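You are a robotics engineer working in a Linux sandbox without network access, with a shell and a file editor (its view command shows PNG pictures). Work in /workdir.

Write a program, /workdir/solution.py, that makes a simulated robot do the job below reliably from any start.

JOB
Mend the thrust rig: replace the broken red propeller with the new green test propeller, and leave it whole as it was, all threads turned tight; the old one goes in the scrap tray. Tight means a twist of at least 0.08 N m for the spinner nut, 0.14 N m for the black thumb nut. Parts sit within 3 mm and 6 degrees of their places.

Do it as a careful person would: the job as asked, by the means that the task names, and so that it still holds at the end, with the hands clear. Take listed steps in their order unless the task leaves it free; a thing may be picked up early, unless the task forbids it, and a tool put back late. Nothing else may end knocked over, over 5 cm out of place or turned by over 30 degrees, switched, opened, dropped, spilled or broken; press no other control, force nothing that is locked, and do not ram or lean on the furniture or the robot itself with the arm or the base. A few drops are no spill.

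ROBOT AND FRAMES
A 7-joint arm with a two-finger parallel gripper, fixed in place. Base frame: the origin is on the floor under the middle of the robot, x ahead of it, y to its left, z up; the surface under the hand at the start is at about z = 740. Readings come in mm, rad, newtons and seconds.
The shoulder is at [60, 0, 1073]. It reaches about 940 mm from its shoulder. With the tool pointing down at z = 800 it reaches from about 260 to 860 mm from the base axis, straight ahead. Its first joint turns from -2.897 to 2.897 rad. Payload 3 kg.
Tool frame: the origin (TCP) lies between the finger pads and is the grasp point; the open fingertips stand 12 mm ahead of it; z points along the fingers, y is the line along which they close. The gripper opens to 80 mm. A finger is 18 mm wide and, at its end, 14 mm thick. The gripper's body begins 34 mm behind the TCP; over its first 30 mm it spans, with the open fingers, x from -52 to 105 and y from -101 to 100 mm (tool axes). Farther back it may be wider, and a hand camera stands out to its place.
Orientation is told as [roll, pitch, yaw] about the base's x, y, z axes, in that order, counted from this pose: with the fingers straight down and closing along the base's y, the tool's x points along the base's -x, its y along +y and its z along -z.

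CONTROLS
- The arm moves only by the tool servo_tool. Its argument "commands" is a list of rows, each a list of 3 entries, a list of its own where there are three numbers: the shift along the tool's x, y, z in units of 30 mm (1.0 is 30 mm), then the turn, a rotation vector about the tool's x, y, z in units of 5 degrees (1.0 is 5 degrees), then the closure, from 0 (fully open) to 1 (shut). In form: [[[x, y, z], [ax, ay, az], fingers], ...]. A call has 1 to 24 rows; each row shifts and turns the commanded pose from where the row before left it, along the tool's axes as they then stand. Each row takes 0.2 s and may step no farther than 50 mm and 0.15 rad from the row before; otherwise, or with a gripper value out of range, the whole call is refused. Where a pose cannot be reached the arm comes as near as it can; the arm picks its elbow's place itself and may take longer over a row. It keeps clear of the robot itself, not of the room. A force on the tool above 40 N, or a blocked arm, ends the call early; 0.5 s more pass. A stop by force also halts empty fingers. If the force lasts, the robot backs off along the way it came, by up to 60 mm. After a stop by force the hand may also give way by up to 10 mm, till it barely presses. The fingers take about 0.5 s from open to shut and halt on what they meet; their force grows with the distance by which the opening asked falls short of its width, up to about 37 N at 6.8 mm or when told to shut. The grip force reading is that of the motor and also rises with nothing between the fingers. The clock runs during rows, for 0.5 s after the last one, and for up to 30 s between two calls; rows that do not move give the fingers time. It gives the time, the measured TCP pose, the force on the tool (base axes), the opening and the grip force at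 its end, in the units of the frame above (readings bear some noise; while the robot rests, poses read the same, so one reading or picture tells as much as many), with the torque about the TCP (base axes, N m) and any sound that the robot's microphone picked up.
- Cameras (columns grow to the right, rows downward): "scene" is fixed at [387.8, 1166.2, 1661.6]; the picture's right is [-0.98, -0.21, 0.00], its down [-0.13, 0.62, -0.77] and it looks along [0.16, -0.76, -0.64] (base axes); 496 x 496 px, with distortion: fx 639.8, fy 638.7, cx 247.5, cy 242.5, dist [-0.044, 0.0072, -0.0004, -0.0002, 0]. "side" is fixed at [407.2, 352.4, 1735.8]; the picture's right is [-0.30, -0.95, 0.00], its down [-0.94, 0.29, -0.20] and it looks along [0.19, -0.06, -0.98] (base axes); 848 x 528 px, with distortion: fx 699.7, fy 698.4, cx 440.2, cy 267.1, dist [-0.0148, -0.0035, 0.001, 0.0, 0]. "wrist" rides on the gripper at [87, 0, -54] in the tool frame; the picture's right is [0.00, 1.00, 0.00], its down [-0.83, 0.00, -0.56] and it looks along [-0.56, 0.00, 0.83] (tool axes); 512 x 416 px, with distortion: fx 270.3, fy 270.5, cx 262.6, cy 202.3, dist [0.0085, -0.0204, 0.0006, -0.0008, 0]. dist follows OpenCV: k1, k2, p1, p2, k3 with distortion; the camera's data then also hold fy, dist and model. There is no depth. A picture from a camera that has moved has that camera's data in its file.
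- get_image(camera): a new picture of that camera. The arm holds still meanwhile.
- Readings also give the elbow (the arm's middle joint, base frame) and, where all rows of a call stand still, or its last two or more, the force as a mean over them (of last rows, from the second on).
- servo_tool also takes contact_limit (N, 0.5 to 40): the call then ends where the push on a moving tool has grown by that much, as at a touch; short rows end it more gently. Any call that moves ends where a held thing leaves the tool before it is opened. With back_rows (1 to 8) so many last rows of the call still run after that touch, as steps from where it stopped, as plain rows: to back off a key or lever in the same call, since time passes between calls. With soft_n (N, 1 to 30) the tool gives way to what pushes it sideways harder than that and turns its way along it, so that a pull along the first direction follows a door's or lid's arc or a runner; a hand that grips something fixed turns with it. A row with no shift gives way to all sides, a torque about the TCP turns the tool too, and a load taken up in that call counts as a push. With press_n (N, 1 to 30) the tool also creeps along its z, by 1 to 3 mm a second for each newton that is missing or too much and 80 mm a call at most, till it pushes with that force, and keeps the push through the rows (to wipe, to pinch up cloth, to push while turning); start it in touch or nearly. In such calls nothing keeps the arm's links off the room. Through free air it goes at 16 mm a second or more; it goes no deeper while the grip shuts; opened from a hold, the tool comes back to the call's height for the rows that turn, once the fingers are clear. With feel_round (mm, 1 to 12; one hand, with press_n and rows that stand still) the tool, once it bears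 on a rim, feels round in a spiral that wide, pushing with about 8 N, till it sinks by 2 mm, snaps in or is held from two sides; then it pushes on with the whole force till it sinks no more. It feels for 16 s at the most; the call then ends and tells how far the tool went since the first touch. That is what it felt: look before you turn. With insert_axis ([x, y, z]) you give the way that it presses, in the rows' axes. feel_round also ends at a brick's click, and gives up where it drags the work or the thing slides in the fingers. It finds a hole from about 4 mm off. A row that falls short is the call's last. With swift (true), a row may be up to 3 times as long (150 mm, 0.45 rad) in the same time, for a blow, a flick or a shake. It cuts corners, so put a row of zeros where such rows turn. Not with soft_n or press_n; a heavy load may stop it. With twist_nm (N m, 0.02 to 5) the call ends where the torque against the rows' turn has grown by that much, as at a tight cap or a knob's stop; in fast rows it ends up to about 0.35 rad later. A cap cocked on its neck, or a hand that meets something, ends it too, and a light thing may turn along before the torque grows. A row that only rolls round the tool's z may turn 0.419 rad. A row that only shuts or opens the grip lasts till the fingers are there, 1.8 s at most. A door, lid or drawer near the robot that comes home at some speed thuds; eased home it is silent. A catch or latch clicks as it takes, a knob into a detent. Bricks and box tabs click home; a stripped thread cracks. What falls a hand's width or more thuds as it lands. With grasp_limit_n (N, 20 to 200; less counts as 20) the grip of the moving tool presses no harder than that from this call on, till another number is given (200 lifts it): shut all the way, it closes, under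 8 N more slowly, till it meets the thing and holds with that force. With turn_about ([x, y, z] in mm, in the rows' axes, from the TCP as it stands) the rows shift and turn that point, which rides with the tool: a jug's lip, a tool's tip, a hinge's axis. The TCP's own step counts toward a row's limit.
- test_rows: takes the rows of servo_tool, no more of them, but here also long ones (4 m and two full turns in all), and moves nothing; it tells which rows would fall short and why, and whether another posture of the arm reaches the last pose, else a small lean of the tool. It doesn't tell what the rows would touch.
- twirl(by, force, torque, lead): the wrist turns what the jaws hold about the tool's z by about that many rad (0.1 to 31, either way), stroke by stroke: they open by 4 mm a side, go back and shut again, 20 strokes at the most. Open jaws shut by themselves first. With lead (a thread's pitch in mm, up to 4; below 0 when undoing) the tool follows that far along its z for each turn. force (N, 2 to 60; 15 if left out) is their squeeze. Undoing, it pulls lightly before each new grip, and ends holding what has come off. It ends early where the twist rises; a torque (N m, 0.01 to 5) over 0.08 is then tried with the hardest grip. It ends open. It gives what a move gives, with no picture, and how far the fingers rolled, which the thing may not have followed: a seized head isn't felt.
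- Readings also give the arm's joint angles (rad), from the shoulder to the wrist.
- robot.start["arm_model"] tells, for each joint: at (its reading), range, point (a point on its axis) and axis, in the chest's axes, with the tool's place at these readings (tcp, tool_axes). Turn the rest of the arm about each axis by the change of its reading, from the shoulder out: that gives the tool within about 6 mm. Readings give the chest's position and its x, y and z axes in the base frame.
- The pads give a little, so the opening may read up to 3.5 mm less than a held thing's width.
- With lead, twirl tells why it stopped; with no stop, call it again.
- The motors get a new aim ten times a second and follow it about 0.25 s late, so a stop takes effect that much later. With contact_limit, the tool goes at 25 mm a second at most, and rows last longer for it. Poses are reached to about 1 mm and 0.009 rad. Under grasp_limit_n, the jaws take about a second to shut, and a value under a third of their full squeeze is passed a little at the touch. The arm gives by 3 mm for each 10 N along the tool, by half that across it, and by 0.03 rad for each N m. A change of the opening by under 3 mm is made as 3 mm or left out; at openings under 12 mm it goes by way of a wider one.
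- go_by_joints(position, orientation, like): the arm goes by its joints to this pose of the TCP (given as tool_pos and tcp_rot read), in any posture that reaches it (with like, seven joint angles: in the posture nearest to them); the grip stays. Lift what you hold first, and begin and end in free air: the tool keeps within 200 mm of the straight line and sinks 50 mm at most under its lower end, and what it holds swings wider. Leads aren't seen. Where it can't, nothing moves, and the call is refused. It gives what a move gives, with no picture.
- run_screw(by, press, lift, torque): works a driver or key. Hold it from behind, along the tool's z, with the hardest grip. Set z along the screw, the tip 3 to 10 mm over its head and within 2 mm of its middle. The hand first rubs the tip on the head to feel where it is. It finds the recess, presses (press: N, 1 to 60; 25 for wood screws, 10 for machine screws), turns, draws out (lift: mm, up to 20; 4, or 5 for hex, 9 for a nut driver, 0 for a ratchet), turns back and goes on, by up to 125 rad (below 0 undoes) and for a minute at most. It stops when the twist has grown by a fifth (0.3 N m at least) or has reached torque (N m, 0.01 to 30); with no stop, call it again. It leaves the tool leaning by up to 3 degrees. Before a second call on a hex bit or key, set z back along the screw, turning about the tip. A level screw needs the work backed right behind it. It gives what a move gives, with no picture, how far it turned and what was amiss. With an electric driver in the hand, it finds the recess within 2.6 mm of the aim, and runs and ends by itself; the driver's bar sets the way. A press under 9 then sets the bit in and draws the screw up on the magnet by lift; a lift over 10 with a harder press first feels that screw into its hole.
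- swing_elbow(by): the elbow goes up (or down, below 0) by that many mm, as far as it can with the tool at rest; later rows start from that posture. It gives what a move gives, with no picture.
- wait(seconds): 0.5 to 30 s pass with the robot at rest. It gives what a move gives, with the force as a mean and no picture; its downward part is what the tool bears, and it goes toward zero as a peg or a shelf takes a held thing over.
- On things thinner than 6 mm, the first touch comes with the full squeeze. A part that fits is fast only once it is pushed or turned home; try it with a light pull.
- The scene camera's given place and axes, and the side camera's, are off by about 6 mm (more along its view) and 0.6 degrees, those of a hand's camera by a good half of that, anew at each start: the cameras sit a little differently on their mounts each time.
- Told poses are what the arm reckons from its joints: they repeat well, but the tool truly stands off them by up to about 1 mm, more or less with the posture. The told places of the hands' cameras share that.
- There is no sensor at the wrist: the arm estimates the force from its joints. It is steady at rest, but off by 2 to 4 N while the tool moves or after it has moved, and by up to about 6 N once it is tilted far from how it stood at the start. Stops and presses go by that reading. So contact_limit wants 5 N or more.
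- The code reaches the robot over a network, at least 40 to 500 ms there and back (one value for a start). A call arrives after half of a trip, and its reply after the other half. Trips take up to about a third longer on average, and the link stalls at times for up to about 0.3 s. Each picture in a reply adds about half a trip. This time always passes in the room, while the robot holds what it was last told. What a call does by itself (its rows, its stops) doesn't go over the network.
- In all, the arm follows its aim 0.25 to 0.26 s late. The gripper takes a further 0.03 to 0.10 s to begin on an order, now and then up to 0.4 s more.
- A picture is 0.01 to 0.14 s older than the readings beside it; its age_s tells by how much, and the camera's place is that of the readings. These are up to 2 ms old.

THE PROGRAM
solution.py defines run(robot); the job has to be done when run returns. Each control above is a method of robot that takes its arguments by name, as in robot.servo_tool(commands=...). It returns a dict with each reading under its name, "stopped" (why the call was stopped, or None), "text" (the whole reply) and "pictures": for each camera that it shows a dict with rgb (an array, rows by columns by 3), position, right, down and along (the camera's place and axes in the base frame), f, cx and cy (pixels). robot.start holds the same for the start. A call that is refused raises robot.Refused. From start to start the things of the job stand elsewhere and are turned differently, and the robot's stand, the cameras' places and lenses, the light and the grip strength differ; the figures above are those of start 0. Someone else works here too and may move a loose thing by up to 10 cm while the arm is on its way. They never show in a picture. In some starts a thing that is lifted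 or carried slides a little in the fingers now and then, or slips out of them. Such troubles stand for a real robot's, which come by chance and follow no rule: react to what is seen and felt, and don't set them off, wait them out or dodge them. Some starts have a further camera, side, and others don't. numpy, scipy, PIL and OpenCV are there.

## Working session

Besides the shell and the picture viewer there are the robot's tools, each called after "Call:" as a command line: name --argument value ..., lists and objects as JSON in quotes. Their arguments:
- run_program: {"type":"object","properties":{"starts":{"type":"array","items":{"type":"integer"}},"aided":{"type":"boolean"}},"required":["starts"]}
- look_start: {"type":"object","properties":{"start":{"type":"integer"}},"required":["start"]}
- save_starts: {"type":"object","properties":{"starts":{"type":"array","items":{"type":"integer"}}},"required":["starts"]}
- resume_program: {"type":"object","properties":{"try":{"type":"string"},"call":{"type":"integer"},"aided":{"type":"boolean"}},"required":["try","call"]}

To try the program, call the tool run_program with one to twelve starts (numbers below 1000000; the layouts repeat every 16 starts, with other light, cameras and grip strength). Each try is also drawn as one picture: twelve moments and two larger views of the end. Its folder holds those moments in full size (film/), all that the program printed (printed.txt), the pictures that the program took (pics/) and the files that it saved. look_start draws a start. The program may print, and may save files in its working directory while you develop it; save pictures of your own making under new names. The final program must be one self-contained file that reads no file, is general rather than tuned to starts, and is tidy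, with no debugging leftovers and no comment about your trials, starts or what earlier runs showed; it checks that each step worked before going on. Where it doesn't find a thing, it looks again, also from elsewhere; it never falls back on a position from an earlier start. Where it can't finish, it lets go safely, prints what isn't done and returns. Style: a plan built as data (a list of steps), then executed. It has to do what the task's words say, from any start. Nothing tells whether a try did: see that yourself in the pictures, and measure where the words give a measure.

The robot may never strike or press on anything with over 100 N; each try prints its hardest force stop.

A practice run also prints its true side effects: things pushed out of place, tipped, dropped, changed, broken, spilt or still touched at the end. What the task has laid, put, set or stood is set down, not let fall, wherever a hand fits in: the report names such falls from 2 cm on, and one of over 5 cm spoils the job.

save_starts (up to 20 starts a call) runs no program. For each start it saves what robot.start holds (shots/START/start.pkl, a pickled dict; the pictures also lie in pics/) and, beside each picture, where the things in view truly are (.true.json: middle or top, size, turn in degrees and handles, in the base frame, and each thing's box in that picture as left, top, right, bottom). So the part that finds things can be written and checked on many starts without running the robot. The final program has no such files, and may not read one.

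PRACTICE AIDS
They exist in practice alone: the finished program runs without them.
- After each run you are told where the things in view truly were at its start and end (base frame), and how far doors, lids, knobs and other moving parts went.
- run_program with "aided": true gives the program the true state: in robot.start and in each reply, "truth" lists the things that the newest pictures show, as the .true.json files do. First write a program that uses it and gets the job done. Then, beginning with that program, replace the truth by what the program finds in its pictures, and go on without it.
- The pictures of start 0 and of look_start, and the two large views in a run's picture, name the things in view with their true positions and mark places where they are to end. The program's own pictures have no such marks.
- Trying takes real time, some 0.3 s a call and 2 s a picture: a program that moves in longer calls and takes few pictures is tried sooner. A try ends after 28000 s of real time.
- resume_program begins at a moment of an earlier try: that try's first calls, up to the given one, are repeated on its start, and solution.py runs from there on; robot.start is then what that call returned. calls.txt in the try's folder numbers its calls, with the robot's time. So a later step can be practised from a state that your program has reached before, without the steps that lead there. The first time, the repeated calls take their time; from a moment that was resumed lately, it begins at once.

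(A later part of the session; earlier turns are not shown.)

```bash
cd /workdir; cat src/a_head.py; cat src/b_see.py
```

```text
"""Mend the thrust rig: swap the broken red propeller for the green one.

The job is the list PLAN at the end of this file. Lengths are in mm, angles in
rad, places in the base frame. Heights of parts count from the bench top.
"""
from dataclasses import dataclass

import cv2
import numpy as np
from scipy import ndimage
from scipy.spatial.transform import Rotation

UP = np.array([0.0, 0.0, 1.0])
NO_TILT = np.zeros(3)

# The rig, as built.
BENCH = 740.0                      # first guess; a touch on the guard sets it right
GUARD_SEAT = 99.0                  # the guard's underside on its posts
GUARD_THICK, GUARD_TALL = 5.0, 22.0
GUARD_RINGS = ((66.0, 70.0), (40.0, 44.0))
BAR_HALF, SPOKE_HALF = 8.0, 2.7
POST_SPAN, STUD_TOP = 82.0, 113.5
HUB_SEAT, HUB_TALL, HUB_WIDE = 66.0, 9.3, 14.0
SHAFT_TOP = 81.7
PLATE_HALF, PLATE_TOP = (72.0, 105.0), 6.0
PEG_SEAT = 18.0
TRAY_SIZE, TRAY_FLOOR, TRAY_RIM = (170.0, 110.0), 4.0, 30.0
LEAD = 0.8                         # of all three threads

# Upright solids: the middle's x and y, half length, half width, rounding, bottom, top. The rig's x points to its back.
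FITTINGS = [(0, 0, *PLATE_HALF, 0, 0, PLATE_TOP),
            (-46, -45, 17, 25, 0, 0, 17), (29, 0, 39, 8, 0, 0, 42), (36, 49, 15, 19, 0, 0, 14),
            (0, 0, 0, 0, 19, 28, 46), (0, 0, 0, 0, 15, 46, HUB_SEAT), (0, 0, 0, 0, 3, HUB_SEAT, SHAFT_TOP),
            (0, POST_SPAN, 0, 0, 6.5, 0, STUD_TOP), (0, -POST_SPAN, 0, 0, 6.5, 0, STUD_TOP)]
TRAY_WALLS = ([(side * TRAY_SIZE[0] / 2, 0, 0, TRAY_SIZE[1] / 2, 2, 0, TRAY_RIM) for side in (1, -1)]
              + [(0, side * TRAY_SIZE[1] / 2, TRAY_SIZE[0] / 2, 0, 2, 0, TRAY_RIM) for side in (1, -1)])

# The hand, as boxes in its own frame that reach back without end: x from and to, y from and to, the front's z.
HAND = [(-22, 22, -103, 103, -34), (-53, -22, -18, 18, -43), (22, 70, -8, 8, -68), (70, 106, -15, 15, -48),
        (-47, 47, -103, 47, -108), (-110, 110, -110, 110, -148)]
TIP = 12.0                         # fingertips ahead of the TCP
PITCH_RANGE = (-0.7, 0.52)         # how far the hand can lean back and ahead with its fingers on the bench
LIGHT, WRENCH, FIRM = 20, 36, 200  # grip limits: to run a nut down, to pull it up, to carry


class Trouble(Exception):
    """Something went wrong that a step may try again."""


class GiveUp(Exception):
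    """The job cannot go on."""


def turn(vector):
    return Rotation.from_rotvec(vector).as_matrix()


def spin(angle):
    return turn(UP * angle)


def heading(angle):
    return np.array([np.cos(angle), np.sin(angle), 0.0])


def at_height(place, z):
    return np.array([place[0], place[1], z], float)


def apart(a, b):
    return float(np.hypot(a[0] - b[0], a[1] - b[1]))


def nearest_angle(angle, to, period=2 * np.pi):
    return angle + period * np.round((to - angle) / period)


def fill(solids, foot=(0, 0, 0), yaw=0.0):
    """Points all through these solids, set up at `foot`."""
    points = []
    for x, y, long, wide, rounding, bottom, top in solids:
        spans = (-long - rounding, long + rounding), (-wide - rounding, wide + rounding), (bottom, top)
        ticks = [np.linspace(low, high, int((high - low) / 5) + 2) for low, high in spans]
        grid = np.stack(np.meshgrid(*ticks), -1).reshape(-1, 3)
        beyond = np.linalg.norm(np.maximum(np.abs(grid[:, :2]) - (long, wide), 0), axis=1)
        points.append(grid[beyond <= rounding + 1.5] + (x, y, 0))
    return np.concatenate(points) @ spin(yaw).T + foot


# ---------------------------------------------------------------- pictures

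def camera_pose(picture):
    return np.array(picture['position'], float), np.array([picture[key] for key in ('right', 'down', 'along')], float).T


class View:
    """A picture with its camera. `mount` corrects the camera's told place, axes and focal length."""

    def __init__(self, picture, mount=None, tool=None):
        self.picture, self.tool = picture, tool
        self.rgb = np.asarray(picture['rgb'], np.float32)
        self.middle = np.array([picture['cx'], picture['cy']], float)
        self.dist = np.array(picture.get('dist', np.zeros(5)), float)
        self.correct(np.zeros(7) if mount is None else mount)
        self.last_row = self.rgb.shape[0] - 2
        if tool is not None:
            self.last_row = self.project(tool[0] + tool[1] @ [9.0, 0.0, TIP])[1] - 10

    def correct(self, mount):
        told = self.picture
        eye, axes = camera_pose(told)
        self.eye, self.axes = eye + axes @ mount[:3], axes @ turn(mount[3:6])
        self.focal = np.array([told['f'], told.get('fy', told['f'])]) * (1 + mount[6])
        return self

    def project(self, points):
        seen = (np.asarray(points, float) - self.eye) @ self.axes
        x, y = (np.clip(seen[..., i] / np.maximum(seen[..., 2], 1e-3), -1.5, 1.5) for i in (0, 1))
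        k1, k2, p1, p2, k3 = self.dist
        rr = x * x + y * y
        gain = 1 + rr * (k1 + rr * (k2 + rr * k3))
        bent = [x * gain + 2 * p1 * x * y + p2 * (rr + 2 * x * x),
                y * gain + 2 * p2 * x * y + p1 * (rr + 2 * y * y)]
        return np.stack(bent, -1) * self.focal + self.middle

    def sample(self, pixels):
        pixels = pixels.astype(np.float32)
        return cv2.remap(self.rgb, pixels[..., 0], pixels[..., 1], cv2.INTER_LINEAR)

    def shows(self, pixels, past_fingers=False):
        last = self.rgb.shape[0] - 2 if past_fingers else self.last_row
        x, y = pixels[..., 0], pixels[..., 1]
        return (x > 1) & (x < self.rgb.shape[1] - 2) & (y > 1) & (y < last)


class Chart:
    """A view redrawn from straight above, true to scale on the plane through `centre`."""

    def __init__(self, view, centre, half, step, past_fingers=False, tilt=NO_TILT):
        self.step, self.eye = step, view.eye
        ticks = np.arange(-half, half + step / 2, step)
        self.points = centre + np.stack(np.meshgrid(ticks, ticks), -1) @ turn(tilt).T[:2]
        pixels = view.project(self.points)
        self.rgb = view.sample(pixels)
        self.known = view.shows(pixels, past_fingers)

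    def offsets(self, reach):
        ticks = np.arange(-round(reach / self.step), round(reach / self.step) + 1) * self.step
        return np.meshgrid(ticks, ticks)

    def mean(self, values, kernel, least=0.5):
        """The mean of `values` under `kernel` at each place; 0 where too little of it is in view."""
        kernel = kernel.astype(np.float32) / kernel.sum()
        seen, total = (cv2.filter2D(layer.astype(np.float32), -1, kernel, borderType=cv2.BORDER_CONSTANT)
                       for layer in (self.known, values * self.known))
        return np.where(seen > least, total / np.maximum(seen, 1e-3), 0.0)

    def hidden_by(self, points, margin=5.0):
        """Where these points, and all within `margin` of them, show in a level chart."""
        corner, rays = self.points[0, 0], points[points[:, 2] < self.eye[2] - 10] - self.eye
        cells = np.round((self.eye + rays * (corner[2] - self.eye[2]) / rays[:, 2:] - corner) / self.step).astype(int)
        cells = cells[((cells[:, :2] >= 0) & (cells[:, :2] < len(self.points))).all(1)]
        if not len(cells):
            return np.zeros_like(self.known)
        free = np.ones_like(self.known)
        free[cells[:, 1], cells[:, 0]] = False
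        return ndimage.distance_transform_edt(free) * self.step < margin

    def peak(self, score):
        best = np.unravel_index(np.argmax(score), score.shape)
        top = ndimage.label(score >= 0.95 * score[best])[0]
        return self.points[top == top[best]].mean(0), float(score[best])

    def blobs(self, mask, bridge=0.0, skip=False):
        """The patches of `mask` as (points, share of bare wood round them, not counting `skip`)."""
        mask = mask & self.known
        reach = int(round(bridge / self.step))
        joined = ndimage.binary_dilation(mask, iterations=reach) if reach else mask
        labels, _ = ndimage.label(joined, np.ones((3, 3)))
        wood, rim, skip = wooden(self), int(np.ceil(12 / self.step)), np.broadcast_to(skip, mask.shape)
        found = []
        for number, box in enumerate(ndimage.find_objects(labels), 1):
            box = tuple(slice(max(part.start - rim, 0), part.stop + rim) for part in box)
            own = labels[box] == number
            if (own & mask[box]).sum() * self.step ** 2 >= 18:
                away = ndimage.distance_transform_edt(~own) * self.step
                band = (away > 5) & (away <= 12) & ~skip[box]
                found.append((self.points[box][own & mask[box]], wood[box][band].sum() / max(band.sum(), 1)))
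        return found


def channels(rgb):
    return rgb[..., 0], rgb[..., 1], rgb[..., 2]


def yellowness(rgb):
    r, g, b = channels(rgb)
    return (np.minimum(r, g) - b) / (np.maximum(r, g) + 20)


def greenness(rgb):
    r, g, b = channels(rgb)
    return (g - np.maximum(r, b)) / (g + 20)


def redness(rgb):
    r, g, b = channels(rgb)
    return (r - np.maximum(g, b) - np.abs(g - b)) / (r + 20)


def warmth(rgb):
    r, _, b = channels(rgb)
    return (r - b) / (r + 10)


def wood_tone(chart):
    """The warmth and the brightness of the bench top in this chart."""
    r, g, b = channels(chart.rgb)
    warm = warmth(chart.rgb)
    likely = chart.known & (warm > 0.2) & (warm < 0.6) & (g > b) & (r >= g) & (r > 50)
    if not likely.any():
        return 0.4, 150.0
    return float(np.median(warm[likely])), float(np.median(r[likely]))


def wooden(chart):
    tone, _ = wood_tone(chart)
    r, g, b = channels(chart.rgb)
    warm, hue = warmth(chart.rgb), (g - b) / np.maximum(r - b, 1)
    return chart.known & (warm > 0.5 * tone) & (warm < tone + 0.22) & (hue > 0.25) & (hue < 1.0)


def greyish(chart):
    return (warmth(chart.rgb) < 0.5 * wood_tone(chart)[0]) & (greenness(chart.rgb) < 0.12)


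@dataclass
class Sighting:
    place: np.ndarray
    yaw: float = 0.0
    score: float = 1.0
    length: float = 0.0
    width: float = 0.0
    tilt: np.ndarray = None


def spread(points, score=1.0):
    """The middle, the long axis and the extent of a patch."""
    middle = points.mean(0)
    off = points[:, :2] - middle[:2]
    minor, major = np.linalg.eigh(off.T @ off)[1].T
    return Sighting(middle, float(np.arctan2(major[1], major[0])), score, np.ptp(off @ major), np.ptp(off @ minor))


def find_guard(view, centre, half, tilt=NO_TILT):
    """The guard's rings on the plane of `centre`; the yaw is that of its bar."""
    chart = Chart(view, centre, half + 90, 2.0, past_fingers=True, tilt=tilt)
    ink = np.clip((yellowness(chart.rgb) - 0.3) / 0.3, 0, 1)
    radius = np.hypot(*chart.offsets(84))
    rings = [chart.mean(ink, (radius > low - 1) & (radius < high + 1), 0.7) for low, high in GUARD_RINGS]
    gaps = ((radius > 50) & (radius < 60)) | ((radius > 76) & (radius < 84)) | ((radius > 26) & (radius < 34))
    place, score = chart.peak(np.minimum(*rings) - chart.mean(ink, gaps))
    if score < 0.2:
        return None
    off = chart.points - place
    near = (np.hypot(off[..., 0], off[..., 1]) < 62) & (np.hypot(off[..., 0], off[..., 1]) > 24) & chart.known
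    angles = np.radians(np.arange(0, 180, 2))
    bars = [ink[near][np.abs(off[near] @ heading(angle + np.pi / 2)) < BAR_HALF].sum() for angle in angles]
    return Sighting(place, float(angles[np.argmax(bars)]), score, tilt=tilt)


def find_tray(view, centre, half, rig):
    """A grey oblong of the tray's size with wood round it, not the rig's plate."""
    chart = Chart(view, centre, half + 120, 4.0)
    grey, wood = greyish(chart), wooden(chart)
    dark = chart.rgb.max(-1) < 0.28 * wood_tone(chart)[1]
    allowed = np.hypot(*(chart.points - rig)[..., :2].transpose(2, 0, 1)) > 140
    x, y = chart.offsets(124)
    best = None
    for yaw in np.radians(np.arange(0, 180, 4)):
        beyond = np.maximum(np.abs(x * np.cos(yaw) + y * np.sin(yaw)) - TRAY_SIZE[0] / 2,
                            np.abs(y * np.cos(yaw) - x * np.sin(yaw)) - TRAY_SIZE[1] / 2)
        inside = chart.mean(grey & ~dark, beyond < -20, 0.8) * chart.mean(grey, (beyond >= -20) & (beyond < 0), 0.8)
        place, score = chart.peak(inside * chart.mean(wood, (beyond > 2) & (beyond < 22), 0.7) * allowed)
        if score > 0.45 and (best is None or score > best.score):
            best = Sighting(place, float(yaw), score)
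    return best


def find_propeller(view, centre, half, colour, length, rig):
    """A long, thin patch of the propeller's colour; a green one must lie on wood or at the rig."""
    chart = Chart(view, centre, half + 70, max(half / 250, 0.7))
    for least in (0.15, 0.3, 0.45):
        found = [spread(points, wood) for points, wood in chart.blobs(colour(chart.rgb) > least, bridge=7)]
        found = [one for one in found if 0.75 < one.length / length < 1.3 and one.width < 36
                 and (one.score > 0.55 or colour is redness or apart(one.place, rig) < 140)]
        if found:
            return min(found, key=lambda one: abs(one.length / length - 1) - one.score)
    return None


def find_hole(view, centre, half=6.0):
    """The dark bore in the top of a hub or nut, on the plane of `centre`."""
    chart = Chart(view, centre, half + 7, 0.2, past_fingers=True)
    light = np.log(chart.rgb[..., 1] + 15)
    radius = np.hypot(*chart.offsets(5))
    rise = chart.mean(light, (radius > 3.0) & (radius < 4.6)) - chart.mean(light, (radius > 1.3) & (radius < 2.4))
    rise[np.hypot(*(chart.points - centre)[..., :2].transpose(2, 0, 1)) > half] = 0
    place, score = chart.peak(rise)
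    return Sighting(place, score=score) if score > 0.2 else None


def find_nuts(view, centre, half, black, solids):
    """Thumb nuts (black) or the spinner (shiny): small patches that are greyer than the wood round them."""
    chart = Chart(view, centre, half + 25, max(half / 300, 0.5))
    rgb = ndimage.gaussian_filter(chart.rgb, (0.6 / chart.step, 0.6 / chart.step, 0))
    hidden = chart.hidden_by(solids)
    wood = wooden(chart) & ~hidden & (rgb[..., 0] > 0.4 * wood_tone(chart)[1])
    near_wood = np.hypot(*chart.offsets(30)) < 30
    ground = np.stack([chart.mean(layer * wood, near_wood, 0.1) for layer in channels(rgb)], -1)
    ground /= np.maximum(chart.mean(wood, near_wood, 0.1), 0.05)[..., None]
    grey = 1 - warmth(rgb) / np.maximum(warmth(ground), 0.1)
    level = rgb[..., 1] / np.maximum(ground[..., 1], 10)
    mask = ~hidden & (rgb[..., 2] - rgb[..., 1] < 0.2 * rgb.max(-1) + 6) & (greenness(rgb) < 0.12)
    if black:
        mask &= ((grey > 0.45) & (level < 0.72)) | (level < 0.25)
        mask = ndimage.binary_opening(mask, np.hypot(*chart.offsets(3)) <= 3)
    else:
        mask &= (grey > 0.28) & (level > 0.66)
    narrowest, widest, longest = (11, 27, 40) if black else (4, 22, 32)
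    found = [(spread(points, wood), len(points) * chart.step ** 2) for points, wood in chart.blobs(mask, skip=hidden)]
    return [one for one, area in found if one.score > 0.6 and narrowest < one.width < widest and one.length < longest
            and area > 0.55 * one.width * one.length]


def find_change(before, after, centre, gone):
    """Where a nut has come to lie between two pictures from one place; `gone` are points where it was."""
    old, new = (Chart(view, centre, 380, 1.25) for view in (before, after))
    known = old.known & new.known & ~new.hidden_by(gone, 10)
    was, now = (np.log(ndimage.gaussian_filter(chart.rgb, (0.8, 0.8, 0)) + 20) for chart in (old, new))
    now -= np.median((now - was)[known], axis=0)
    low, high = ndimage.minimum_filter(was, (5, 5, 1)), ndimage.maximum_filter(was, (5, 5, 1))
    change = np.clip(np.maximum(low - now, now - high).max(-1), 0, 0.4) * known
    radius = np.hypot(*new.offsets(32))
    place, score = new.peak(new.mean(change, radius < 10) - 3 * new.mean(change, (radius > 20) & (radius < 32), 0.2))
    return Sighting(place, score=score) if score > 0.07 else None


# ---------------------------------------------------------------- fitting the guard's outline

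def guard_outline():
    """Points on the guard's upper edges and their outward normals, in its own frame."""
    points, normals = [], []
    for ring in GUARD_RINGS:
        angles = np.radians(np.arange(2, 360, 5))
        angles = angles[(np.abs(np.sin(angles)) * ring[0] > 13) & (np.abs(np.cos(angles)) * ring[0] > 6)]
        for radius, side in zip(ring, (-1, 1)):
            points += [heading(angle) * radius for angle in angles]
            normals += [heading(angle) * side for angle in angles]
    for sx, sy in ((1, 1), (1, -1), (-1, 1), (-1, -1)):
        for along in (26, 30, 34, 48, 52, 56, 60):
            points += [(sx * along, sy * BAR_HALF, 0), (sx * SPOKE_HALF, sy * along, 0)]
            normals += [(0, sy, 0), (sx, 0, 0)]
    return np.array(points, float) + UP * GUARD_THICK, np.array(normals, float)


def silhouette(view, place, axes, outline):
    """Where the outline shows in the picture, and the picture's direction out of the guard there."""
    points, normals = outline[0] @ axes.T + place, outline[1] @ axes.T
    wall_shows = np.sum((view.eye - points) * normals, 1) > 0
    points = points - np.outer(wall_shows * (GUARD_THICK - 0.4), axes[:, 2])
    pixels = view.project(points)
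    run = view.project(points + np.cross(axes[:, 2], normals)) - pixels
    out = run[:, ::-1] * [1, -1] / (np.linalg.norm(run, axis=1)[:, None] + 1e-9)
    return pixels, out * np.sign(np.sum(out * (view.project(points + normals) - pixels), 1))[:, None]


def yellow_edges(view, pixels, out, reach):
    """Along each direction, the place within `reach` pixels where yellow gives way to the background."""
    steps = np.arange(-reach - 3, reach + 3.01, 0.25)
    lines = pixels[:, None] + out[:, None] * steps[:, None]
    colours = view.sample(lines)
    ink, offsets, each = yellowness(colours), steps[12:-12], np.arange(len(pixels))
    fall = (ink[:, 8:-16] - ink[:, 16:-8]) * (ink[:, 4:-20] > 0.5) * (ink[:, 20:-4] < 0.42)
    best = np.argmax(fall * (1 - 0.3 * (offsets / reach) ** 2), 1)
    across = colours[each[:, None], best[:, None] + np.arange(2, 23)]
    profile = np.einsum('ijk,ik->ij', across, across[:, 0] - across[:, -1])
    inner, outer = profile[:, :3].mean(1, keepdims=True), profile[:, -3:].mean(1, keepdims=True)
    covered = np.clip((profile - outer) / (inner - outer + 1e-6), 0, 1).sum(1)
    found = pixels + out * (offsets[best] + (covered - 10.5) / 4)[:, None]
    return found, (fall[each, best] > 0.1) & view.shows(lines, past_fingers=True).all(1)


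def fit_guard(arrange, guess, spreads, reaches=(22, 14, 8, 4, 2, 2)):
    """Adjust the numbers `guess` till the outline lies on the yellow edges.

    arrange(numbers) gives (view, place, axes) for each picture. Returns the
    numbers and, for each picture, the share of the outline that matches.
    """
    outline, numbers = guard_outline(), np.array(guess, float)
    for reach in reaches:
        seen = []
        for view, place, axes in arrange(numbers):
            pixels, out = silhouette(view, place, axes, outline)
            seen.append((*yellow_edges(view, pixels, out, reach), out))

        def misses(trial):
            return [np.sum((found - silhouette(*scene, outline)[0]) * out, 1)[good]
                    for scene, (found, good, out) in zip(arrange(trial), seen)]

        for _ in range(2):
            miss = np.concatenate(misses(numbers))
            slope = np.array([np.concatenate(misses(numbers + nudge)) - miss
                              for nudge in np.diag(spreads) * 1e-3]).T * 1e3
            weighed = slope.T / (1 + (6 * miss / reach) ** 2)
            numbers -= spreads * np.linalg.solve(weighed @ slope + np.eye(len(numbers)),
                                                 weighed @ miss + (numbers - guess) / spreads)
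    return numbers, [np.sum(np.abs(miss) < 1) / len(outline[0]) for miss in misses(numbers)]


def calibrate(views, rough):
    """The hand camera's mount and the guard's place, from pictures of the guard all round."""
    def arrange(numbers):
        place = at_height(numbers, rough.place[2])
        return [(view.correct(numbers[3:]), place, spin(numbers[2])) for view in views]

    guess = np.r_[rough.place[:2], rough.yaw, np.zeros(7)]
    spreads = np.array([20, 20, 0.2, 4, 4, 4, 0.008, 0.008, 0.008, 0.003])
    numbers, shares = fit_guard(arrange, guess, spreads)
    return numbers[3:], Sighting(at_height(numbers, rough.place[2]), numbers[2], float(np.median(shares)))


def locate_guard(view, place, axes, give, rock):
    """The guard's place and axes near the given ones: `give` mm along x, y, z and `rock` rad about them."""
    def arrange(numbers):
        return [(view, place + numbers[:3], turn(numbers[3:]) @ axes)]

    numbers, shares = fit_guard(arrange, np.zeros(6), np.r_[give, rock].astype(float))
    return (*arrange(numbers)[0][1:], shares[0])
```

```bash
cd /workdir; cat src/c_arm.py; cat dev/trace.py; cat dev/build.sh; cat dev/ed.py
```

```text
# ---------------------------------------------------------------- the arm

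HAND_DOWN = np.diag([-1.0, 1.0, -1.0])
TWIST_RANGE = (-1.85, 3.45)        # the hand's yaw less the arm's bearing, as the wrist allows
STROKE = TWIST_RANGE[1] - TWIST_RANGE[0]


def orientation(yaw, tilt=NO_TILT):
    return turn(tilt) @ spin(yaw) @ HAND_DOWN


def yaw_and_tilt(axes, near):
    side = np.cross(-UP, axes[:, 2])
    tilt = side * np.arcsin(np.linalg.norm(side)) / max(np.linalg.norm(side), 1e-9)
    level = turn(-tilt) @ axes @ HAND_DOWN
    return float(nearest_angle(np.arctan2(level[1, 0], level[0, 0]), near)), tilt


def from_body(place, yaw, point):
    """The level distance of `point` from the body of a hand that stands at `place`."""
    back, front, half, _ = BODY
    x, y, _ = orientation(yaw).T @ (point - place)
    return np.hypot(max(back - x, x - front, 0), max(abs(y) - half, 0))


class Arm:
    """Moves in the base frame. A pose is a place, a yaw and a small tilt (a rotation vector)."""

    def __init__(self, robot):
        self.robot, self.now = robot, robot.start
        joints = np.array(robot.start['arm_model']['point'], float)
        self.shoulder = np.array(robot.start['chest position'], float) + joints[1]
        self.span = np.linalg.norm(joints[3] - joints[1]) + np.linalg.norm(joints[5] - joints[3]) - 3
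        self.closure = float(np.clip(1 - self.opening / 80, 0, 1))
        self.mount = np.zeros(7)
        eye, axes = camera_pose(robot.start['pictures']['wrist'])
        self.seen_by_camera = axes.T @ (self.place - eye), axes.T @ self.axes
        self.sync()

    @property
    def place(self):
        return np.array(self.now['tool_pos'], float)

    @property
    def axes(self):
        return Rotation.from_euler('xyz', self.now['tcp_rot']).as_matrix() @ HAND_DOWN

    @property
    def opening(self):
        return self.now['opening']

    def measured(self):
        joints = self.now['joint angles']
        return (self.place, *yaw_and_tilt(self.axes, joints[0] - joints[6]))

    def sync(self):
        self.aim, self.yaw, self.tilt = self.measured()

    def call(self, control, **arguments):
        try:
            reply = getattr(self.robot, control)(**arguments)
        except self.robot.Refused as refusal:
            self.sync()
            raise Trouble(f'{control} was refused: {refusal}')
        if 'tool_pos' in reply:
            self.now = reply
        return reply

    def look(self, camera='wrist'):
        picture = self.call('get_image', camera=camera)['pictures'][camera]
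        if camera != 'wrist':
            return View(picture)
        eye, axes = camera_pose(picture)
        return View(picture, self.mount, (eye + axes @ self.seen_by_camera[0], axes @ self.seen_by_camera[1]))

    def bearing(self, place):
        return float(np.arctan2(place[1] - self.shoulder[1], place[0] - self.shoulder[0]))

    def lean(self, place):
        """The least outward tilt of the hand that brings `place` within reach."""
        out = heading(self.bearing(place))
        for angle in np.radians(np.arange(0, 25, 0.25)):
            tilt = np.cross(out, UP) * angle
            if np.linalg.norm(place + turn(tilt) @ (207 * UP - 88 * out) - self.shoulder) <= self.span:
                break
        return tilt

    def row(self, place, yaw, tilt):
        before = orientation(self.yaw, self.tilt)
        shift = before.T @ (place - self.aim)
        swing = Rotation.from_matrix(before.T @ orientation(yaw, tilt)).as_rotvec()
        self.aim, self.yaw, self.tilt = place, yaw, tilt
        return [(shift / 30).tolist(), (swing / np.radians(5)).tolist(), self.closure]

    def path(self, place, yaw=None, tilt=None, step=45.0, sweep=0.14):
        """Rows in a straight line; a long way is eased at both ends."""
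        start = self.aim, self.yaw, self.tilt
        way = (place - self.aim, 0.0 if yaw is None else yaw - self.yaw, NO_TILT if tilt is None else tilt - self.tilt)
        rows = max(np.linalg.norm(way[0]) / step, (abs(way[1]) + np.linalg.norm(way[2])) / sweep, 1)
        eased = step > 20 and rows > 1
        shares = np.linspace(0, 1, int(np.ceil(rows * 1.5 + 1 if eased else rows)) + 1)[1:]
        if eased:
            shares = shares ** 2 * (3 - 2 * shares)
        return [self.row(*(first + share * part for first, part in zip(start, way))) for share in shares]

    def roll(self, yaw, rise=0.0, sweep=0.41):
        """Rows that turn the hand about its own axis."""
        return self.path(self.aim + turn(self.tilt) @ UP * rise, yaw, step=1.0, sweep=sweep)

    def rest(self, rows=1):
        return [[[0, 0, 0], [0, 0, 0], self.closure]] * rows

    def jaws(self, width):
        self.closure = float(np.clip(1 - width / 80, 0, 1))
        return self.rest()

    def send(self, rows, **options):
        """Run the rows; returns why they were stopped, if they were."""
        for first in range(0, len(rows), 24):
            stopped = self.call('servo_tool', commands=rows[first:first + 24], **options)['stopped']
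            if stopped:
                self.sync()
                return stopped
        return None

    def run(self, rows, **options):
        stopped = self.send(rows, **options)
        if stopped:
            raise Trouble(stopped)

    def creep(self, place, yaw=None, tilt=None, limit=12):
        """Go slowly where something could be in the way."""
        self.run(self.path(place, yaw, tilt, step=5.0) + self.rest(), contact_limit=limit)

    def settle(self, place, yaw, tilt, within=0.3, tries=4):
        """Close the last millimetre to a pose in free air.

        The arm ignores small steps and overshoots the way it came, so each try
        backs off and comes in again by the same way, aimed against the last miss.
        """
        back = UP * 2.6 + heading(self.bearing(place) + np.pi / 2) * 1.5
        for _ in range(tries):
            at, at_yaw, at_tilt = self.measured()
            miss = place - at
            if (np.linalg.norm(miss * [1, 1, 0.5]) < within and abs(yaw - at_yaw) < within / 40
                    and np.linalg.norm(tilt - at_tilt) < within / 30):
                return
            if np.linalg.norm(miss) > 4:
                raise Trouble('the hand does not get to its place')
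            aim = self.aim + miss
            self.run(self.path(aim + back, self.yaw + yaw - at_yaw, self.tilt + tilt - at_tilt) + self.rest()
                     + self.path(aim) + self.rest())

    def close_in(self, place, yaw, tilt):
        self.sync()
        self.creep(place, yaw, tilt)
        self.settle(place, yaw, tilt)

    def touch(self, floor, limit=5):
        """Go down till the hand bears on something; returns its height there, or None at `floor`."""
        for _ in range(6):
            reach = min(self.aim[2] - floor, 19.0)
            if reach < 0.2:
                return None
            self.send(self.path(self.aim - UP * reach, step=0.8), contact_limit=limit)
            height = self.place[2]
            self.send(self.path(self.aim - UP * 1.6) + self.rest())
            if height - self.place[2] < 0.7:
                height = self.place[2]
                self.send(self.path(self.aim + UP * 1.2))
                return height
        return None

    def grip(self, force):
        self.run(self.jaws(0) + self.rest(), grasp_limit_n=force)
        return self.opening




# ================= dev tracing (not part of the final program)
import pickle as _pk, sys as _sys, traceback as _tb
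np.set_printoptions(precision=2, suppress=True, linewidth=250)
_LOG = open('log.txt', 'w', buffering=1)
_N = [0, 0]
def _log(*a): print(*a, file=_LOG)
_call = Arm.call
def _who():
    f = _sys._getframe(2); names = []
    while f and f.f_code.co_name not in ('attempt', '_attempt2'):
        n = f.f_code.co_name
        if n not in ('send', 'run', 'wrapped', '<lambda>'): names.append(n)
        f = f.f_back
    return '<'.join(names[:3])
def _traced(self, control, **k):
    r = _call(self, control, **k); _N[0] += 1
    if control == 'get_image':
        _N[1] += 1; name = 'v%03d' % _N[1]
        pic = dict(r['pictures'][k['camera']]); cv2.imwrite(name + '.png', np.asarray(pic.pop('rgb'))[:, :, ::-1])
        _pk.dump(dict(pic=pic, p=self.place, R=self.axes, mount=self.mount, cam=k['camera'], truth=r.get('truth')), open(name + '.pkl', 'wb'))
        T = [(t['name'].replace('propeller', 'p')[:9], t['centre'], t['yaw'], t.get('tilt')) for t in (r.get('truth') or []) if 'centre' in t and 'leaflet' not in t['name'] and apart(t['centre'], self.place) < 95]
        _log('%4d %6.1f %s %s %s' % (_N[0], self.now['t'], name, _who(), k['camera']), str(T).replace('.0', '') if T else '')
    else:
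        p, yaw, tilt = self.measured(); extra = [l[:110] for l in r['text'].split('\n') if l.startswith(('stopped', 'sound', 'heard', 'fingers')) or 'short' in l or 'microphone' in l]
        _log('%4d %6.1f %s' % (_N[0], r['t'], _who()), ' '.join('%s=%.3g' % (a[:5], b) for a, b in k.items() if a != 'commands'), p.round(1), 'y%.2f' % yaw, np.degrees(tilt[:2]).round(1), 'F', np.array(r.get('mean force', r['force'])).round(1), 'Tz %.2f' % r['torque'][2], 'op', r['opening'], 'g', r['gripper_force'], ' | '.join(extra))
    return r
Arm.call = _traced
def _wrap(owner, name):
    f = owner[name] if isinstance(owner, dict) else getattr(owner, name)
    def wrapped(*a, **k):
        out = f(*a, **k); _log('            =', name, str(out).replace('array', '').replace('\n', '').replace('np.float64', '')[:260]); return out
    owner.__setitem__(name, wrapped) if isinstance(owner, dict) else setattr(owner, name, wrapped)
for _n in ('find_guard', 'find_tray', 'find_propeller', 'find_hole', 'find_nuts', 'calibrate', 'locate_guard'): _wrap(globals(), _n)
for _n in ('feel_top', 'free_spot', 'locate_hub', 'blades_on_shaft', 'comes_free', 'turn_nut'): _wrap(Job, _n)
_wrap(Arm, 'touch')
def _snap(owner, name, before, after):
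    f = getattr(owner, name)
    def wrapped(self, *a, **k):
        arm = getattr(self, 'arm', self)
        if before: arm.look()
        out = f(self, *a, **k)
        if after: arm.look()
        return out
    setattr(owner, name, wrapped)
_snap(Job, 'lift', 1, 1); _snap(Job, 'let_go', 1, 1); _snap(Arm, 'close_in', 0, 1); _snap(Job, 'recover', 1, 0)
_attempt = attempt
def _attempt2(job, title, *a):
    _log('#### %s t=%.0f' % (title, job.arm.now['t']))
    _pk.dump({k: v for k, v in job.__dict__.items() if k != 'arm'} | dict(mount=job.arm.mount, call=_N[0]), open('state_%s.pkl' % title.replace(' ', '_'), 'wb')) if False else None
    return _attempt(job, title, *a)
attempt = _attempt2
_print = print
def print(*a, **k):
    if 'file' not in k: _print('!!!!', *a, file=_LOG)
    _print(*a, **k)
_run = run
def run(robot):
    _log([(t['name'], t.get('centre'), t['size'], t['yaw']) for t in robot.start.get('truth', []) if 'leaflet' in t['name'] or 'tray' in t['name']])
    try: _run(robot)
    except Exception:
        _log(_tb.format_exc()); raise
#!/bin/bash
cd /workdir; cat src/a_head.py src/b_see.py src/c_arm.py src/d_job.py > solution.py
[ "$1" = clean ] || cat dev/trace.py $2 >> solution.py
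python -m py_compile solution.py && wc -l solution.py
class Ed:
    def __init__(s,f): s.f=f; s.s=open(f).read()
    def __call__(s,a,b):
        assert s.s.count(a)==1,(s.s.count(a),a)
        s.s=s.s.replace(a,b); open(s.f,'w').write(s.s)
    def between(s,a,b,new):
        assert s.s.count(a)==1,(s.s.count(a),a)
        i=s.s.index(a); j=s.s.index(b,i+len(a)); s.s=s.s[:i]+new+s.s[j:]; open(s.f,'w').write(s.s)
A=Ed('/workdir/src/a_head.py');B=Ed('/workdir/src/b_see.py');C=Ed('/workdir/src/c_arm.py');D=Ed('/workdir/src/d_job.py');T=Ed('/workdir/dev/trace.py')
```

```bash
cd /workdir; sed -n 1,420p src/d_job.py
```

```text
# ---------------------------------------------------------------- the job

@dataclass
class Part:
    name: str
    wide: float                    # between the jaws
    tall: float
    grip: float                    # height of the TCP over its foot
    seat: float                    # height of its foot on the rig
    reach: float                   # its radius, with the fingers round it
    along: float = 0.0             # its place along the guard's bar
    tight: float = 0.0             # the twist asked for, N m
    lead_in: float = 0.0           # height over its seat at which it rests on the bare thread
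    colour: object = None
    length: float = 0.0
    on_rig: bool = True
    place: np.ndarray = None       # its foot, where last seen or put
    home: np.ndarray = None        # its foot on the rig
    spot: np.ndarray = None        # the place on the bench that is kept for it
    rise: float = 0.0              # how far a nut stands over its seat
    in_hand: np.ndarray = None     # its foot in the hand's frame
    lean: np.ndarray = None        # the hand's tilt, at yaw 0, with which it stands upright

    @property
    def at_home(self):
        """On the rig, or lying loose where it belongs."""
        return self.on_rig or apart(self.place, self.home) < 8


def rig_parts():
    thumb = dict(wide=20.0, tall=12.0, grip=13.5, seat=GUARD_SEAT + GUARD_THICK, reach=26, tight=0.14, lead_in=5.0)
    blades = dict(wide=HUB_WIDE, tall=HUB_TALL, grip=13.7, seat=HUB_SEAT, reach=65)
    parts = [Part('near thumb nut', along=-POST_SPAN, **thumb),
             Part('far thumb nut', along=POST_SPAN, **thumb),
             Part('guard', wide=17.5, tall=GUARD_TALL, grip=19.0, seat=GUARD_SEAT, reach=92),
             Part('spinner nut', wide=15.0, tall=21.0, grip=13.5, seat=75.8, reach=26, tight=0.08, lead_in=5.0),
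             Part('red propeller', colour=redness, length=104, **blades),
             Part('green propeller', colour=greenness, length=127, on_rig=False, **blades)]
    return {part.name: part for part in parts}


class Job:
    CLEAR = 165.0                  # height of the TCP at which the hand clears the rig
    CONE = 0.45                    # half of a stroke that swings the leaning hand round a nut

    def __init__(self, robot):
        self.arm = Arm(robot)
        self.cameras = [name for name in ('side', 'scene') if name in robot.start['pictures']]
        self.parts = rig_parts()
        self.guard = self.parts['guard']
        self.bench = BENCH
        self.rig = self.tray = self.held = self.grid = self.bare = None
        self.blade_yaw = None

    # ------------------------------------------------------------ getting about

    def level(self, place, height):
        return at_height(place, self.bench + height)

    def rise(self):
        """Straight up, clear of the rig."""
        arm = self.arm
        if arm.place[2] < self.bench + self.CLEAR - 3:
            arm.run(arm.path(self.level(arm.aim, self.CLEAR), step=25))

    def travel(self, place, yaw, tilt=None):
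        """Up, across, and slowly down to `place`."""
        arm = self.arm
        self.rise()
        arm.sync()
        over = at_height(place, max(place[2], self.bench + self.CLEAR))
        tilt = max(arm.lean(place), arm.lean(over), key=np.linalg.norm) if tilt is None else tilt
        rows = arm.roll(yaw) if abs(yaw - arm.yaw) > 1.5 and self.can_turn(arm.aim, yaw) and not self.held else []
        arm.run(rows + arm.path(over, yaw, tilt) + arm.rest())
        self.check_hold()
        if place[2] < over[2]:
            arm.creep(place)

    def carry(self, place, yaw, tilt):
        """Take the held part to over `place`, no higher than things require, so that a fall would be short."""
        arm, rows = self.arm, []
        arm.sync()
        start, first_yaw, first_tilt = arm.aim, arm.yaw, arm.tilt
        shares = np.linspace(0, 1, int(apart(start, place) / 14) + 2)
        inward = apart(place, self.rig.place) < apart(start, self.rig.place)
        swings = shares ** 4 if inward else 1 - (1 - shares) ** 4
        way = [(start + (place - start) * share, first_yaw + (yaw - first_yaw) * swing,
                first_tilt + (tilt - first_tilt) * swing) for share, swing in zip(shares, swings)]
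        heights = [self.clear_height(*pose) for pose in way]
        for (point, *axes), height in zip(way[1:], np.maximum(heights[:-1], heights[1:])):
            if abs(self.bench + height - arm.aim[2]) > 2:
                rows += arm.path(self.level(arm.aim, height), step=20)
            rows += arm.path(self.level(point, height), *axes, step=20)
        arm.run(rows + arm.rest())
        self.check_hold()

    def can_turn(self, place, yaw):
        return TWIST_RANGE[0] <= yaw - self.arm.bearing(place) <= TWIST_RANGE[1]

    def obstacles(self):
        """The tall parts of the rig as upright cylinders: middle, radius, height."""
        rig = self.rig
        posts = [(rig.place + heading(rig.yaw) * along, 11, 116) for along in (-POST_SPAN, POST_SPAN)]
        middle = ((70, 104), (24, 121)) if self.guard.on_rig else ((66, 76), (9, 97))
        return posts + [(rig.place, *size) for size in middle]

    def hand_gap(self, place, yaw):
        """The room between the rig and the hand's body when the fingers are down at `place`."""
        return min(from_body(place, yaw, middle) - radius for middle, radius, _ in self.obstacles())

    def clear_height(self, place, yaw, tilt):
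        """The least height of the TCP at which the hand and the held part pass over all that is there."""
        part = self.held
        margin = 7 + 0.35 * part.tall
        heights = [part.grip + margin + (3 if self.room(part, place) > part.reach + 6 else TRAY_RIM)]
        for middle, radius, top in self.obstacles():
            if apart(place, middle) < radius + part.reach + 6:
                heights.append(top + margin + part.grip)
            elif from_body(place, yaw, middle) < radius + 8:
                heights.append(top + 8 - BODY[3] + BODY[2] * np.linalg.norm(tilt))
        return max(heights)

    def best_yaw(self, place, yaw, period, also=0.0):
        """Of the yaws `period` apart, the one that keeps clear of the rig and has the camera on the robot's side."""
        bearing = self.arm.bearing(place)
        choices = nearest_angle(yaw, bearing, period) + period * np.arange(-12, 13)
        choices = [one for one in choices if self.can_turn(place, one) and self.can_turn(place, one + also)]
        return max(choices, key=lambda one: min(self.hand_gap(place, one), self.hand_gap(place, one + also), 20)
                   - 2 * abs(one + also / 2 - bearing - 0.3))

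    def look_at(self, place, height, yaw=None):
        """A picture from the hand, with `place` well in front of the fingers."""
        yaw = self.arm.bearing(place) if yaw is None else yaw
        self.travel(self.level(place - heading(yaw) * height / 7, height), yaw)
        return self.arm.look()

    def lookouts(self):
        """Pictures from high over the bench, beginning near the rig."""
        arm = self.arm
        first = arm.bearing(self.rig.place if self.rig else arm.place)
        for radius, aside in ((480, 0), (480, -0.55), (480, 0.55), (620, 0), (620, -0.5), (380, -1.1), (380, 1.1)):
            self.travel(self.level(arm.shoulder + heading(first + aside) * radius, 310), first + aside)
            yield arm.look()

    def search(self, name, find, height, last=None):
        """Find a thing: where it was, else with the room's cameras, else from all over the bench."""
        def hints():
            if last is not None:
                yield last
            middle = self.level(self.rig.place if self.rig else self.arm.place, height)
            for camera in self.cameras:
                yield getattr(find(self.arm.look(camera), middle, 600), 'place', None)
            for view in self.lookouts():
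                ahead = self.arm.place + heading(self.arm.yaw) * 60
                yield getattr(find(view, self.level(ahead, height), 350), 'place', None)

        for hint in hints():
            for _ in range(3):
                if hint is None or apart(hint, self.arm.shoulder) > 880:
                    break
                seen = find(self.look_at(hint, 190 + max(height - 40, 0)), self.level(hint, height), 130)
                if seen is not None and apart(seen.place, hint) < 30:
                    return seen
                hint = getattr(seen, 'place', None)
        raise Trouble(f'the {name} is not to be seen')

    # ------------------------------------------------------------ holding and letting go

    def shut_on(self, part, force=FIRM):
        if abs(self.arm.grip(force) - part.wide) > 3.5:
            raise Trouble(f'the jaws did not get the {part.name}')

    def check_hold(self):
        part = self.held
        if part and abs(self.arm.opening - part.wide) > 4:
            self.note_left(part)
            raise Trouble(f'the {part.name} slipped from the fingers')

    def note_left(self, part):
        part.place, self.held = self.level(self.arm.place, 0), None

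    def lift(self, part, foot, by):
        """Draw a gripped part straight up, off whatever its foot stands on."""
        arm = self.arm
        _, yaw, tilt = arm.measured()
        part.in_hand, part.lean = arm.axes.T @ (foot - arm.place) * [1, 0, 1], spin(-yaw) @ tilt
        if arm.send(arm.path(arm.aim + UP * by, step=2.0), contact_limit=11 if part.tight else 18):
            if abs(arm.opening - part.wide) < 4:
                raise Trouble(f'the {part.name} sticks')
        self.held, part.on_rig = part, False
        self.check_hold()

    def let_go(self, part):
        arm = self.arm
        arm.run(arm.jaws(part.wide + 14) + arm.rest())
        self.held = None
        arm.sync()
        arm.creep(arm.aim + UP * (part.tall + 14))

    def lower_onto(self, part, place, yaw):
        """Bring the held part, upright, down till it stands on the surface at `place`."""
        arm = self.arm
        tilt = spin(yaw) @ part.lean
        pose = place - orientation(yaw, tilt) @ part.in_hand
        self.carry(pose, yaw, max(tilt, arm.lean(pose), key=np.linalg.norm))
        if arm.aim[2] > pose[2] + 18:
            arm.creep(pose + UP * 14)
        height = arm.touch(place[2] + TIP - 3)
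        self.check_hold()
        if height is None or height > pose[2] + 4 + 0.35 * part.tall:
            self.bare &= self.distance(place) > 20
            raise Trouble(f'the {part.name} did not come to stand')

    def recover(self):
        """After a trouble: keep what is safely held, leave all else, and get clear."""
        arm = self.arm
        arm.sync()
        if self.held and abs(arm.opening - self.held.wide) > 4:
            self.note_left(self.held)
        if self.held:
            arm.send(arm.path(arm.aim + UP * 20, step=5.0), contact_limit=20)
        else:
            arm.send(arm.jaws(max(arm.opening + 8, 30)) + arm.rest())
            if arm.place[2] < self.bench + self.CLEAR:
                arm.send(arm.path(self.level(arm.aim, self.CLEAR), step=5.0), contact_limit=20)

    def stand_down(self):
        """Put down whatever is held, on a free spot or else right below, and take the hand up."""
        for last_resort in (False, False, True):
            try:
                self.recover()
                if self.held and last_resort:
                    self.arm.send(self.arm.path(self.level(self.arm.aim, TIP), step=5.0), contact_limit=6)
                    self.let_go(self.held)
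                elif self.held:
                    self.set_aside(self.held)
                return self.rise()
            except Trouble as trouble:
                print(f'standing down: {trouble}')

    # ------------------------------------------------------------ the rig and the bench

    def find_rig(self):
        self.arm.run(self.arm.jaws(80))
        self.rig = self.search('rig', find_guard, GUARD_SEAT + 3)

    def measure_rig(self):
        """Feel the guard's height, then find its place and the camera's mount from four sides."""
        arm, rough = self.arm, self.rig
        bearing = arm.bearing(rough.place)
        views = [self.look_at(rough.place - heading(bearing) * 60, 260)]
        for quarter in range(4):
            self.travel(self.level(rough.place, 175), bearing - 1.5 + quarter * np.pi / 2)
            views.append(arm.look())
        rough.place = self.level(rough.place, GUARD_SEAT)
        rough = calibrate(views, rough)[1]
        if rough.score < 0.35:
            self.rig = None
            self.find_rig()
            raise Trouble('the guard does not show clearly')
        yaw = nearest_angle(rough.yaw + np.pi / 2, bearing + 0.8, np.pi)
        arm.run(arm.jaws(0))
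        top = self.feel_top(rough.place + UP * GUARD_TALL, yaw)
        arm.run(arm.jaws(80))
        self.bench = top - GUARD_SEAT - GUARD_TALL
        rough.place = self.level(rough.place, GUARD_SEAT)
        arm.mount, self.rig = calibrate(views, rough)
        self.rig.yaw = nearest_angle(self.rig.yaw, bearing, np.pi)
        for part in self.parts.values():
            part.home = self.level(self.rig.place + heading(self.rig.yaw) * part.along, part.seat)
            part.place = part.home

    def feel_top(self, top, yaw):
        """The height of a flat top near `top`, felt with the shut fingers."""
        arm = self.arm
        self.travel(top + UP * (TIP + 9), yaw)
        height = arm.touch(top[2] + TIP - 8)
        tilt = np.linalg.norm(arm.tilt)
        self.rise()
        if height is None:
            raise Trouble('the fingers felt nothing where they should')
        return height - TIP - (9 * tilt if tilt > 0.02 else 0)

    def survey_bench(self):
        """Find the spare parts, chart the bare wood before the rig and keep a spot on it for each part."""
        rig, green = self.rig, self.parts['green propeller']
        away = nearest_angle(rig.yaw + np.pi / 2, self.arm.bearing(rig.place), np.pi)
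        self.bare = False
        for along in (100, -180):
            view = self.look_at(rig.place + heading(rig.yaw) * along - heading(away) * 240, 320, away)
            self.bare = self.bare | self.chart_wood(view)[0]
        green.place = self.search(green.name, self.finder(green), PEG_SEAT + 5).place
        self.bare &= ((self.grid - rig.place) @ heading(away) < 0) & (self.distance(green.place) > 50)
        self.seek_tray()
        for part in sorted(self.parts.values(), key=lambda one: -one.reach):
            if not part.colour:
                part.spot = self.free_spot(part)

    def seek_tray(self):
        self.tray = self.search('scrap tray', lambda view, centre, half: find_tray(view, centre, half, self.rig.place),
                                TRAY_RIM - 8, self.tray and self.tray.place)
        return self.tray

    def chart_wood(self, view):
        """Which cells of the bench's grid show bare wood, and which show at all."""
        chart = Chart(view, self.level(self.rig.place, 0), 520, 4.0)
        self.grid = chart.points
        wood = ndimage.binary_closing(wooden(chart) & (chart.rgb[..., 0] > 0.45 * wood_tone(chart)[1]))
        return wood, ndimage.binary_erosion(chart.known, iterations=2)

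    def check_spot(self, part):
        """Take whatever has come to lie near the part's spot off the chart of bare wood."""
        wood, known = self.chart_wood(self.look_at(part.spot, 220))
        for other in self.parts.values():
            if not other.on_rig:
                known &= self.distance(other.place) > other.reach
        self.bare &= wood | ~known | (self.distance(part.spot) > part.reach + 30)

    def distance(self, place):
        return np.hypot(self.grid[..., 0] - place[0], self.grid[..., 1] - place[1])

    def room(self, part, place):
        """How far the bare wood reaches round `place`, up to the other loose parts."""
        gaps = [apart(place, other.place) - other.reach + 10 for other in self.parts.values()
                if other is not part and not other.on_rig]
        return min([self.distance(place)[~self.bare].min()] + gaps)

    def free_spot(self, part):
        """Bare wood in easy reach, clear of the rig, of the edges and of the other parts and their spots."""
        spare = ndimage.distance_transform_edt(self.bare) * 4.0 - part.reach
        for other in self.parts.values():
            taken = other.spot if other.on_rig else other.place
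            if other is not part and taken is not None:
                spare = np.minimum(spare, self.distance(taken) - other.reach - part.reach)
        reach, away = self.distance(self.arm.shoulder), self.distance(self.rig.place)
        worth = np.minimum(spare, 40) + 3 * np.minimum(spare - 12, 0) - 0.1 * away
        worth[(reach < 370) | (reach > 730) | (away < (190 if part is self.guard else 215)) | (spare < 0)] = -np.inf
        if not np.isfinite(worth.max()):
            raise Trouble(f'there is no room for the {part.name}')
        return self.grid[np.unravel_index(np.argmax(worth), worth.shape)]

    def set_aside(self, part):
        """Stand the part on its spot, or on another if something has come to lie there."""
        self.hold(part)
        if part.spot is None or self.room(part, part.spot) < part.reach + 4:
            part.spot = self.free_spot(part)
        yaw = self.arm.yaw
        if not self.can_turn(part.spot, yaw) or self.hand_gap(part.spot, yaw) < 15:
            yaw = self.arm.bearing(part.spot)
        self.lower_onto(part, part.spot, yaw)
        self.note_left(part)
        self.let_go(part)

    # ------------------------------------------------------------ picking parts up

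    def finder(self, part):
        if part is self.guard:
            return find_guard
        if part.colour:
            return lambda view, centre, half: find_propeller(view, centre, half, part.colour, part.length,
                                                             on_wood=part.colour is greenness)
        others = [other.place for other in self.parts.values() if other is not part and not other.on_rig]

        def find(view, centre, half):
            found = [one for one in find_nuts(view, centre, half, 'thumb' in part.name, self.rig)
                     if all(apart(one.place, other) > 12 for other in others)]
            return min(found, key=lambda one: apart(one.place, part.place if half > 200 else centre), default=None)
        return find

    def hold(self, part):
        """Have the part in hand, wherever it lies by now."""
        if self.held is part:
            self.check_hold()
        elif part is self.guard:
            self.pick_guard()
        elif part.colour:
            self.pick_propeller(part)
        elif part.at_home:
            self.unscrew(part)
        else:
            self.grab_nut(part)

    def miss(self, part, what):
        """A loose part that is not where it belongs after all has to be sought on the bench."""
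        if not part.on_rig:
            part.place = self.free_spot(part)
        return Trouble(f'the {part.name} {what}')

    def seek(self, part, height):
        seen = self.search(part.name, self.finder(part), height, part.place)
        part.place = self.level(seen.place, 0)
        return seen

    def come_close(self, part, seen, yaw, over):
        """Stand `over` the bench above a loose part, and see that it is still there."""
        again = self.finder(part)(self.look_at(seen.place, over, yaw), seen.place, 40)
        if again is None or apart(again.place, seen.place) > 7:
            raise Trouble(f'the {part.name} is not where it was seen')
        return again

    def grab_nut(self, nut):
        """One grip, with the hand turned and leant to suit a nut that may lie close to other things."""
        arm = self.arm
        self.seek(nut, nut.tall * 0.65)
        foot, gap = nut.place, nut.wide + 16

        def worth(yaw):
            fingers = [self.room(nut, foot + heading(yaw + np.pi / 2) * side * (gap / 2 + 7)) for side in (1, -1)]
            return min(self.hand_gap(foot, yaw), 20) + min(*fingers, 14) - abs(yaw - arm.bearing(foot))

        yaw = max(arm.bearing(foot) + np.arange(*TWIST_RANGE, 0.1), key=worth)
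        tilt = arm.lean(foot) if self.hand_gap(foot, yaw) > 10 else np.cross(heading(yaw), UP) * 0.25
        pose = foot + UP * 6 + turn(tilt) @ UP * (nut.grip - 6 + 9 * np.linalg.norm(tilt))
        arm.run(arm.jaws(gap))
        self.travel(pose, yaw, tilt)
        self.shut_on(nut)
        self.lift(nut, foot, 8)

    def centre_nut(self, nut):
        """Two grips at right angles bring a nut on open wood onto the hand's axis."""
```

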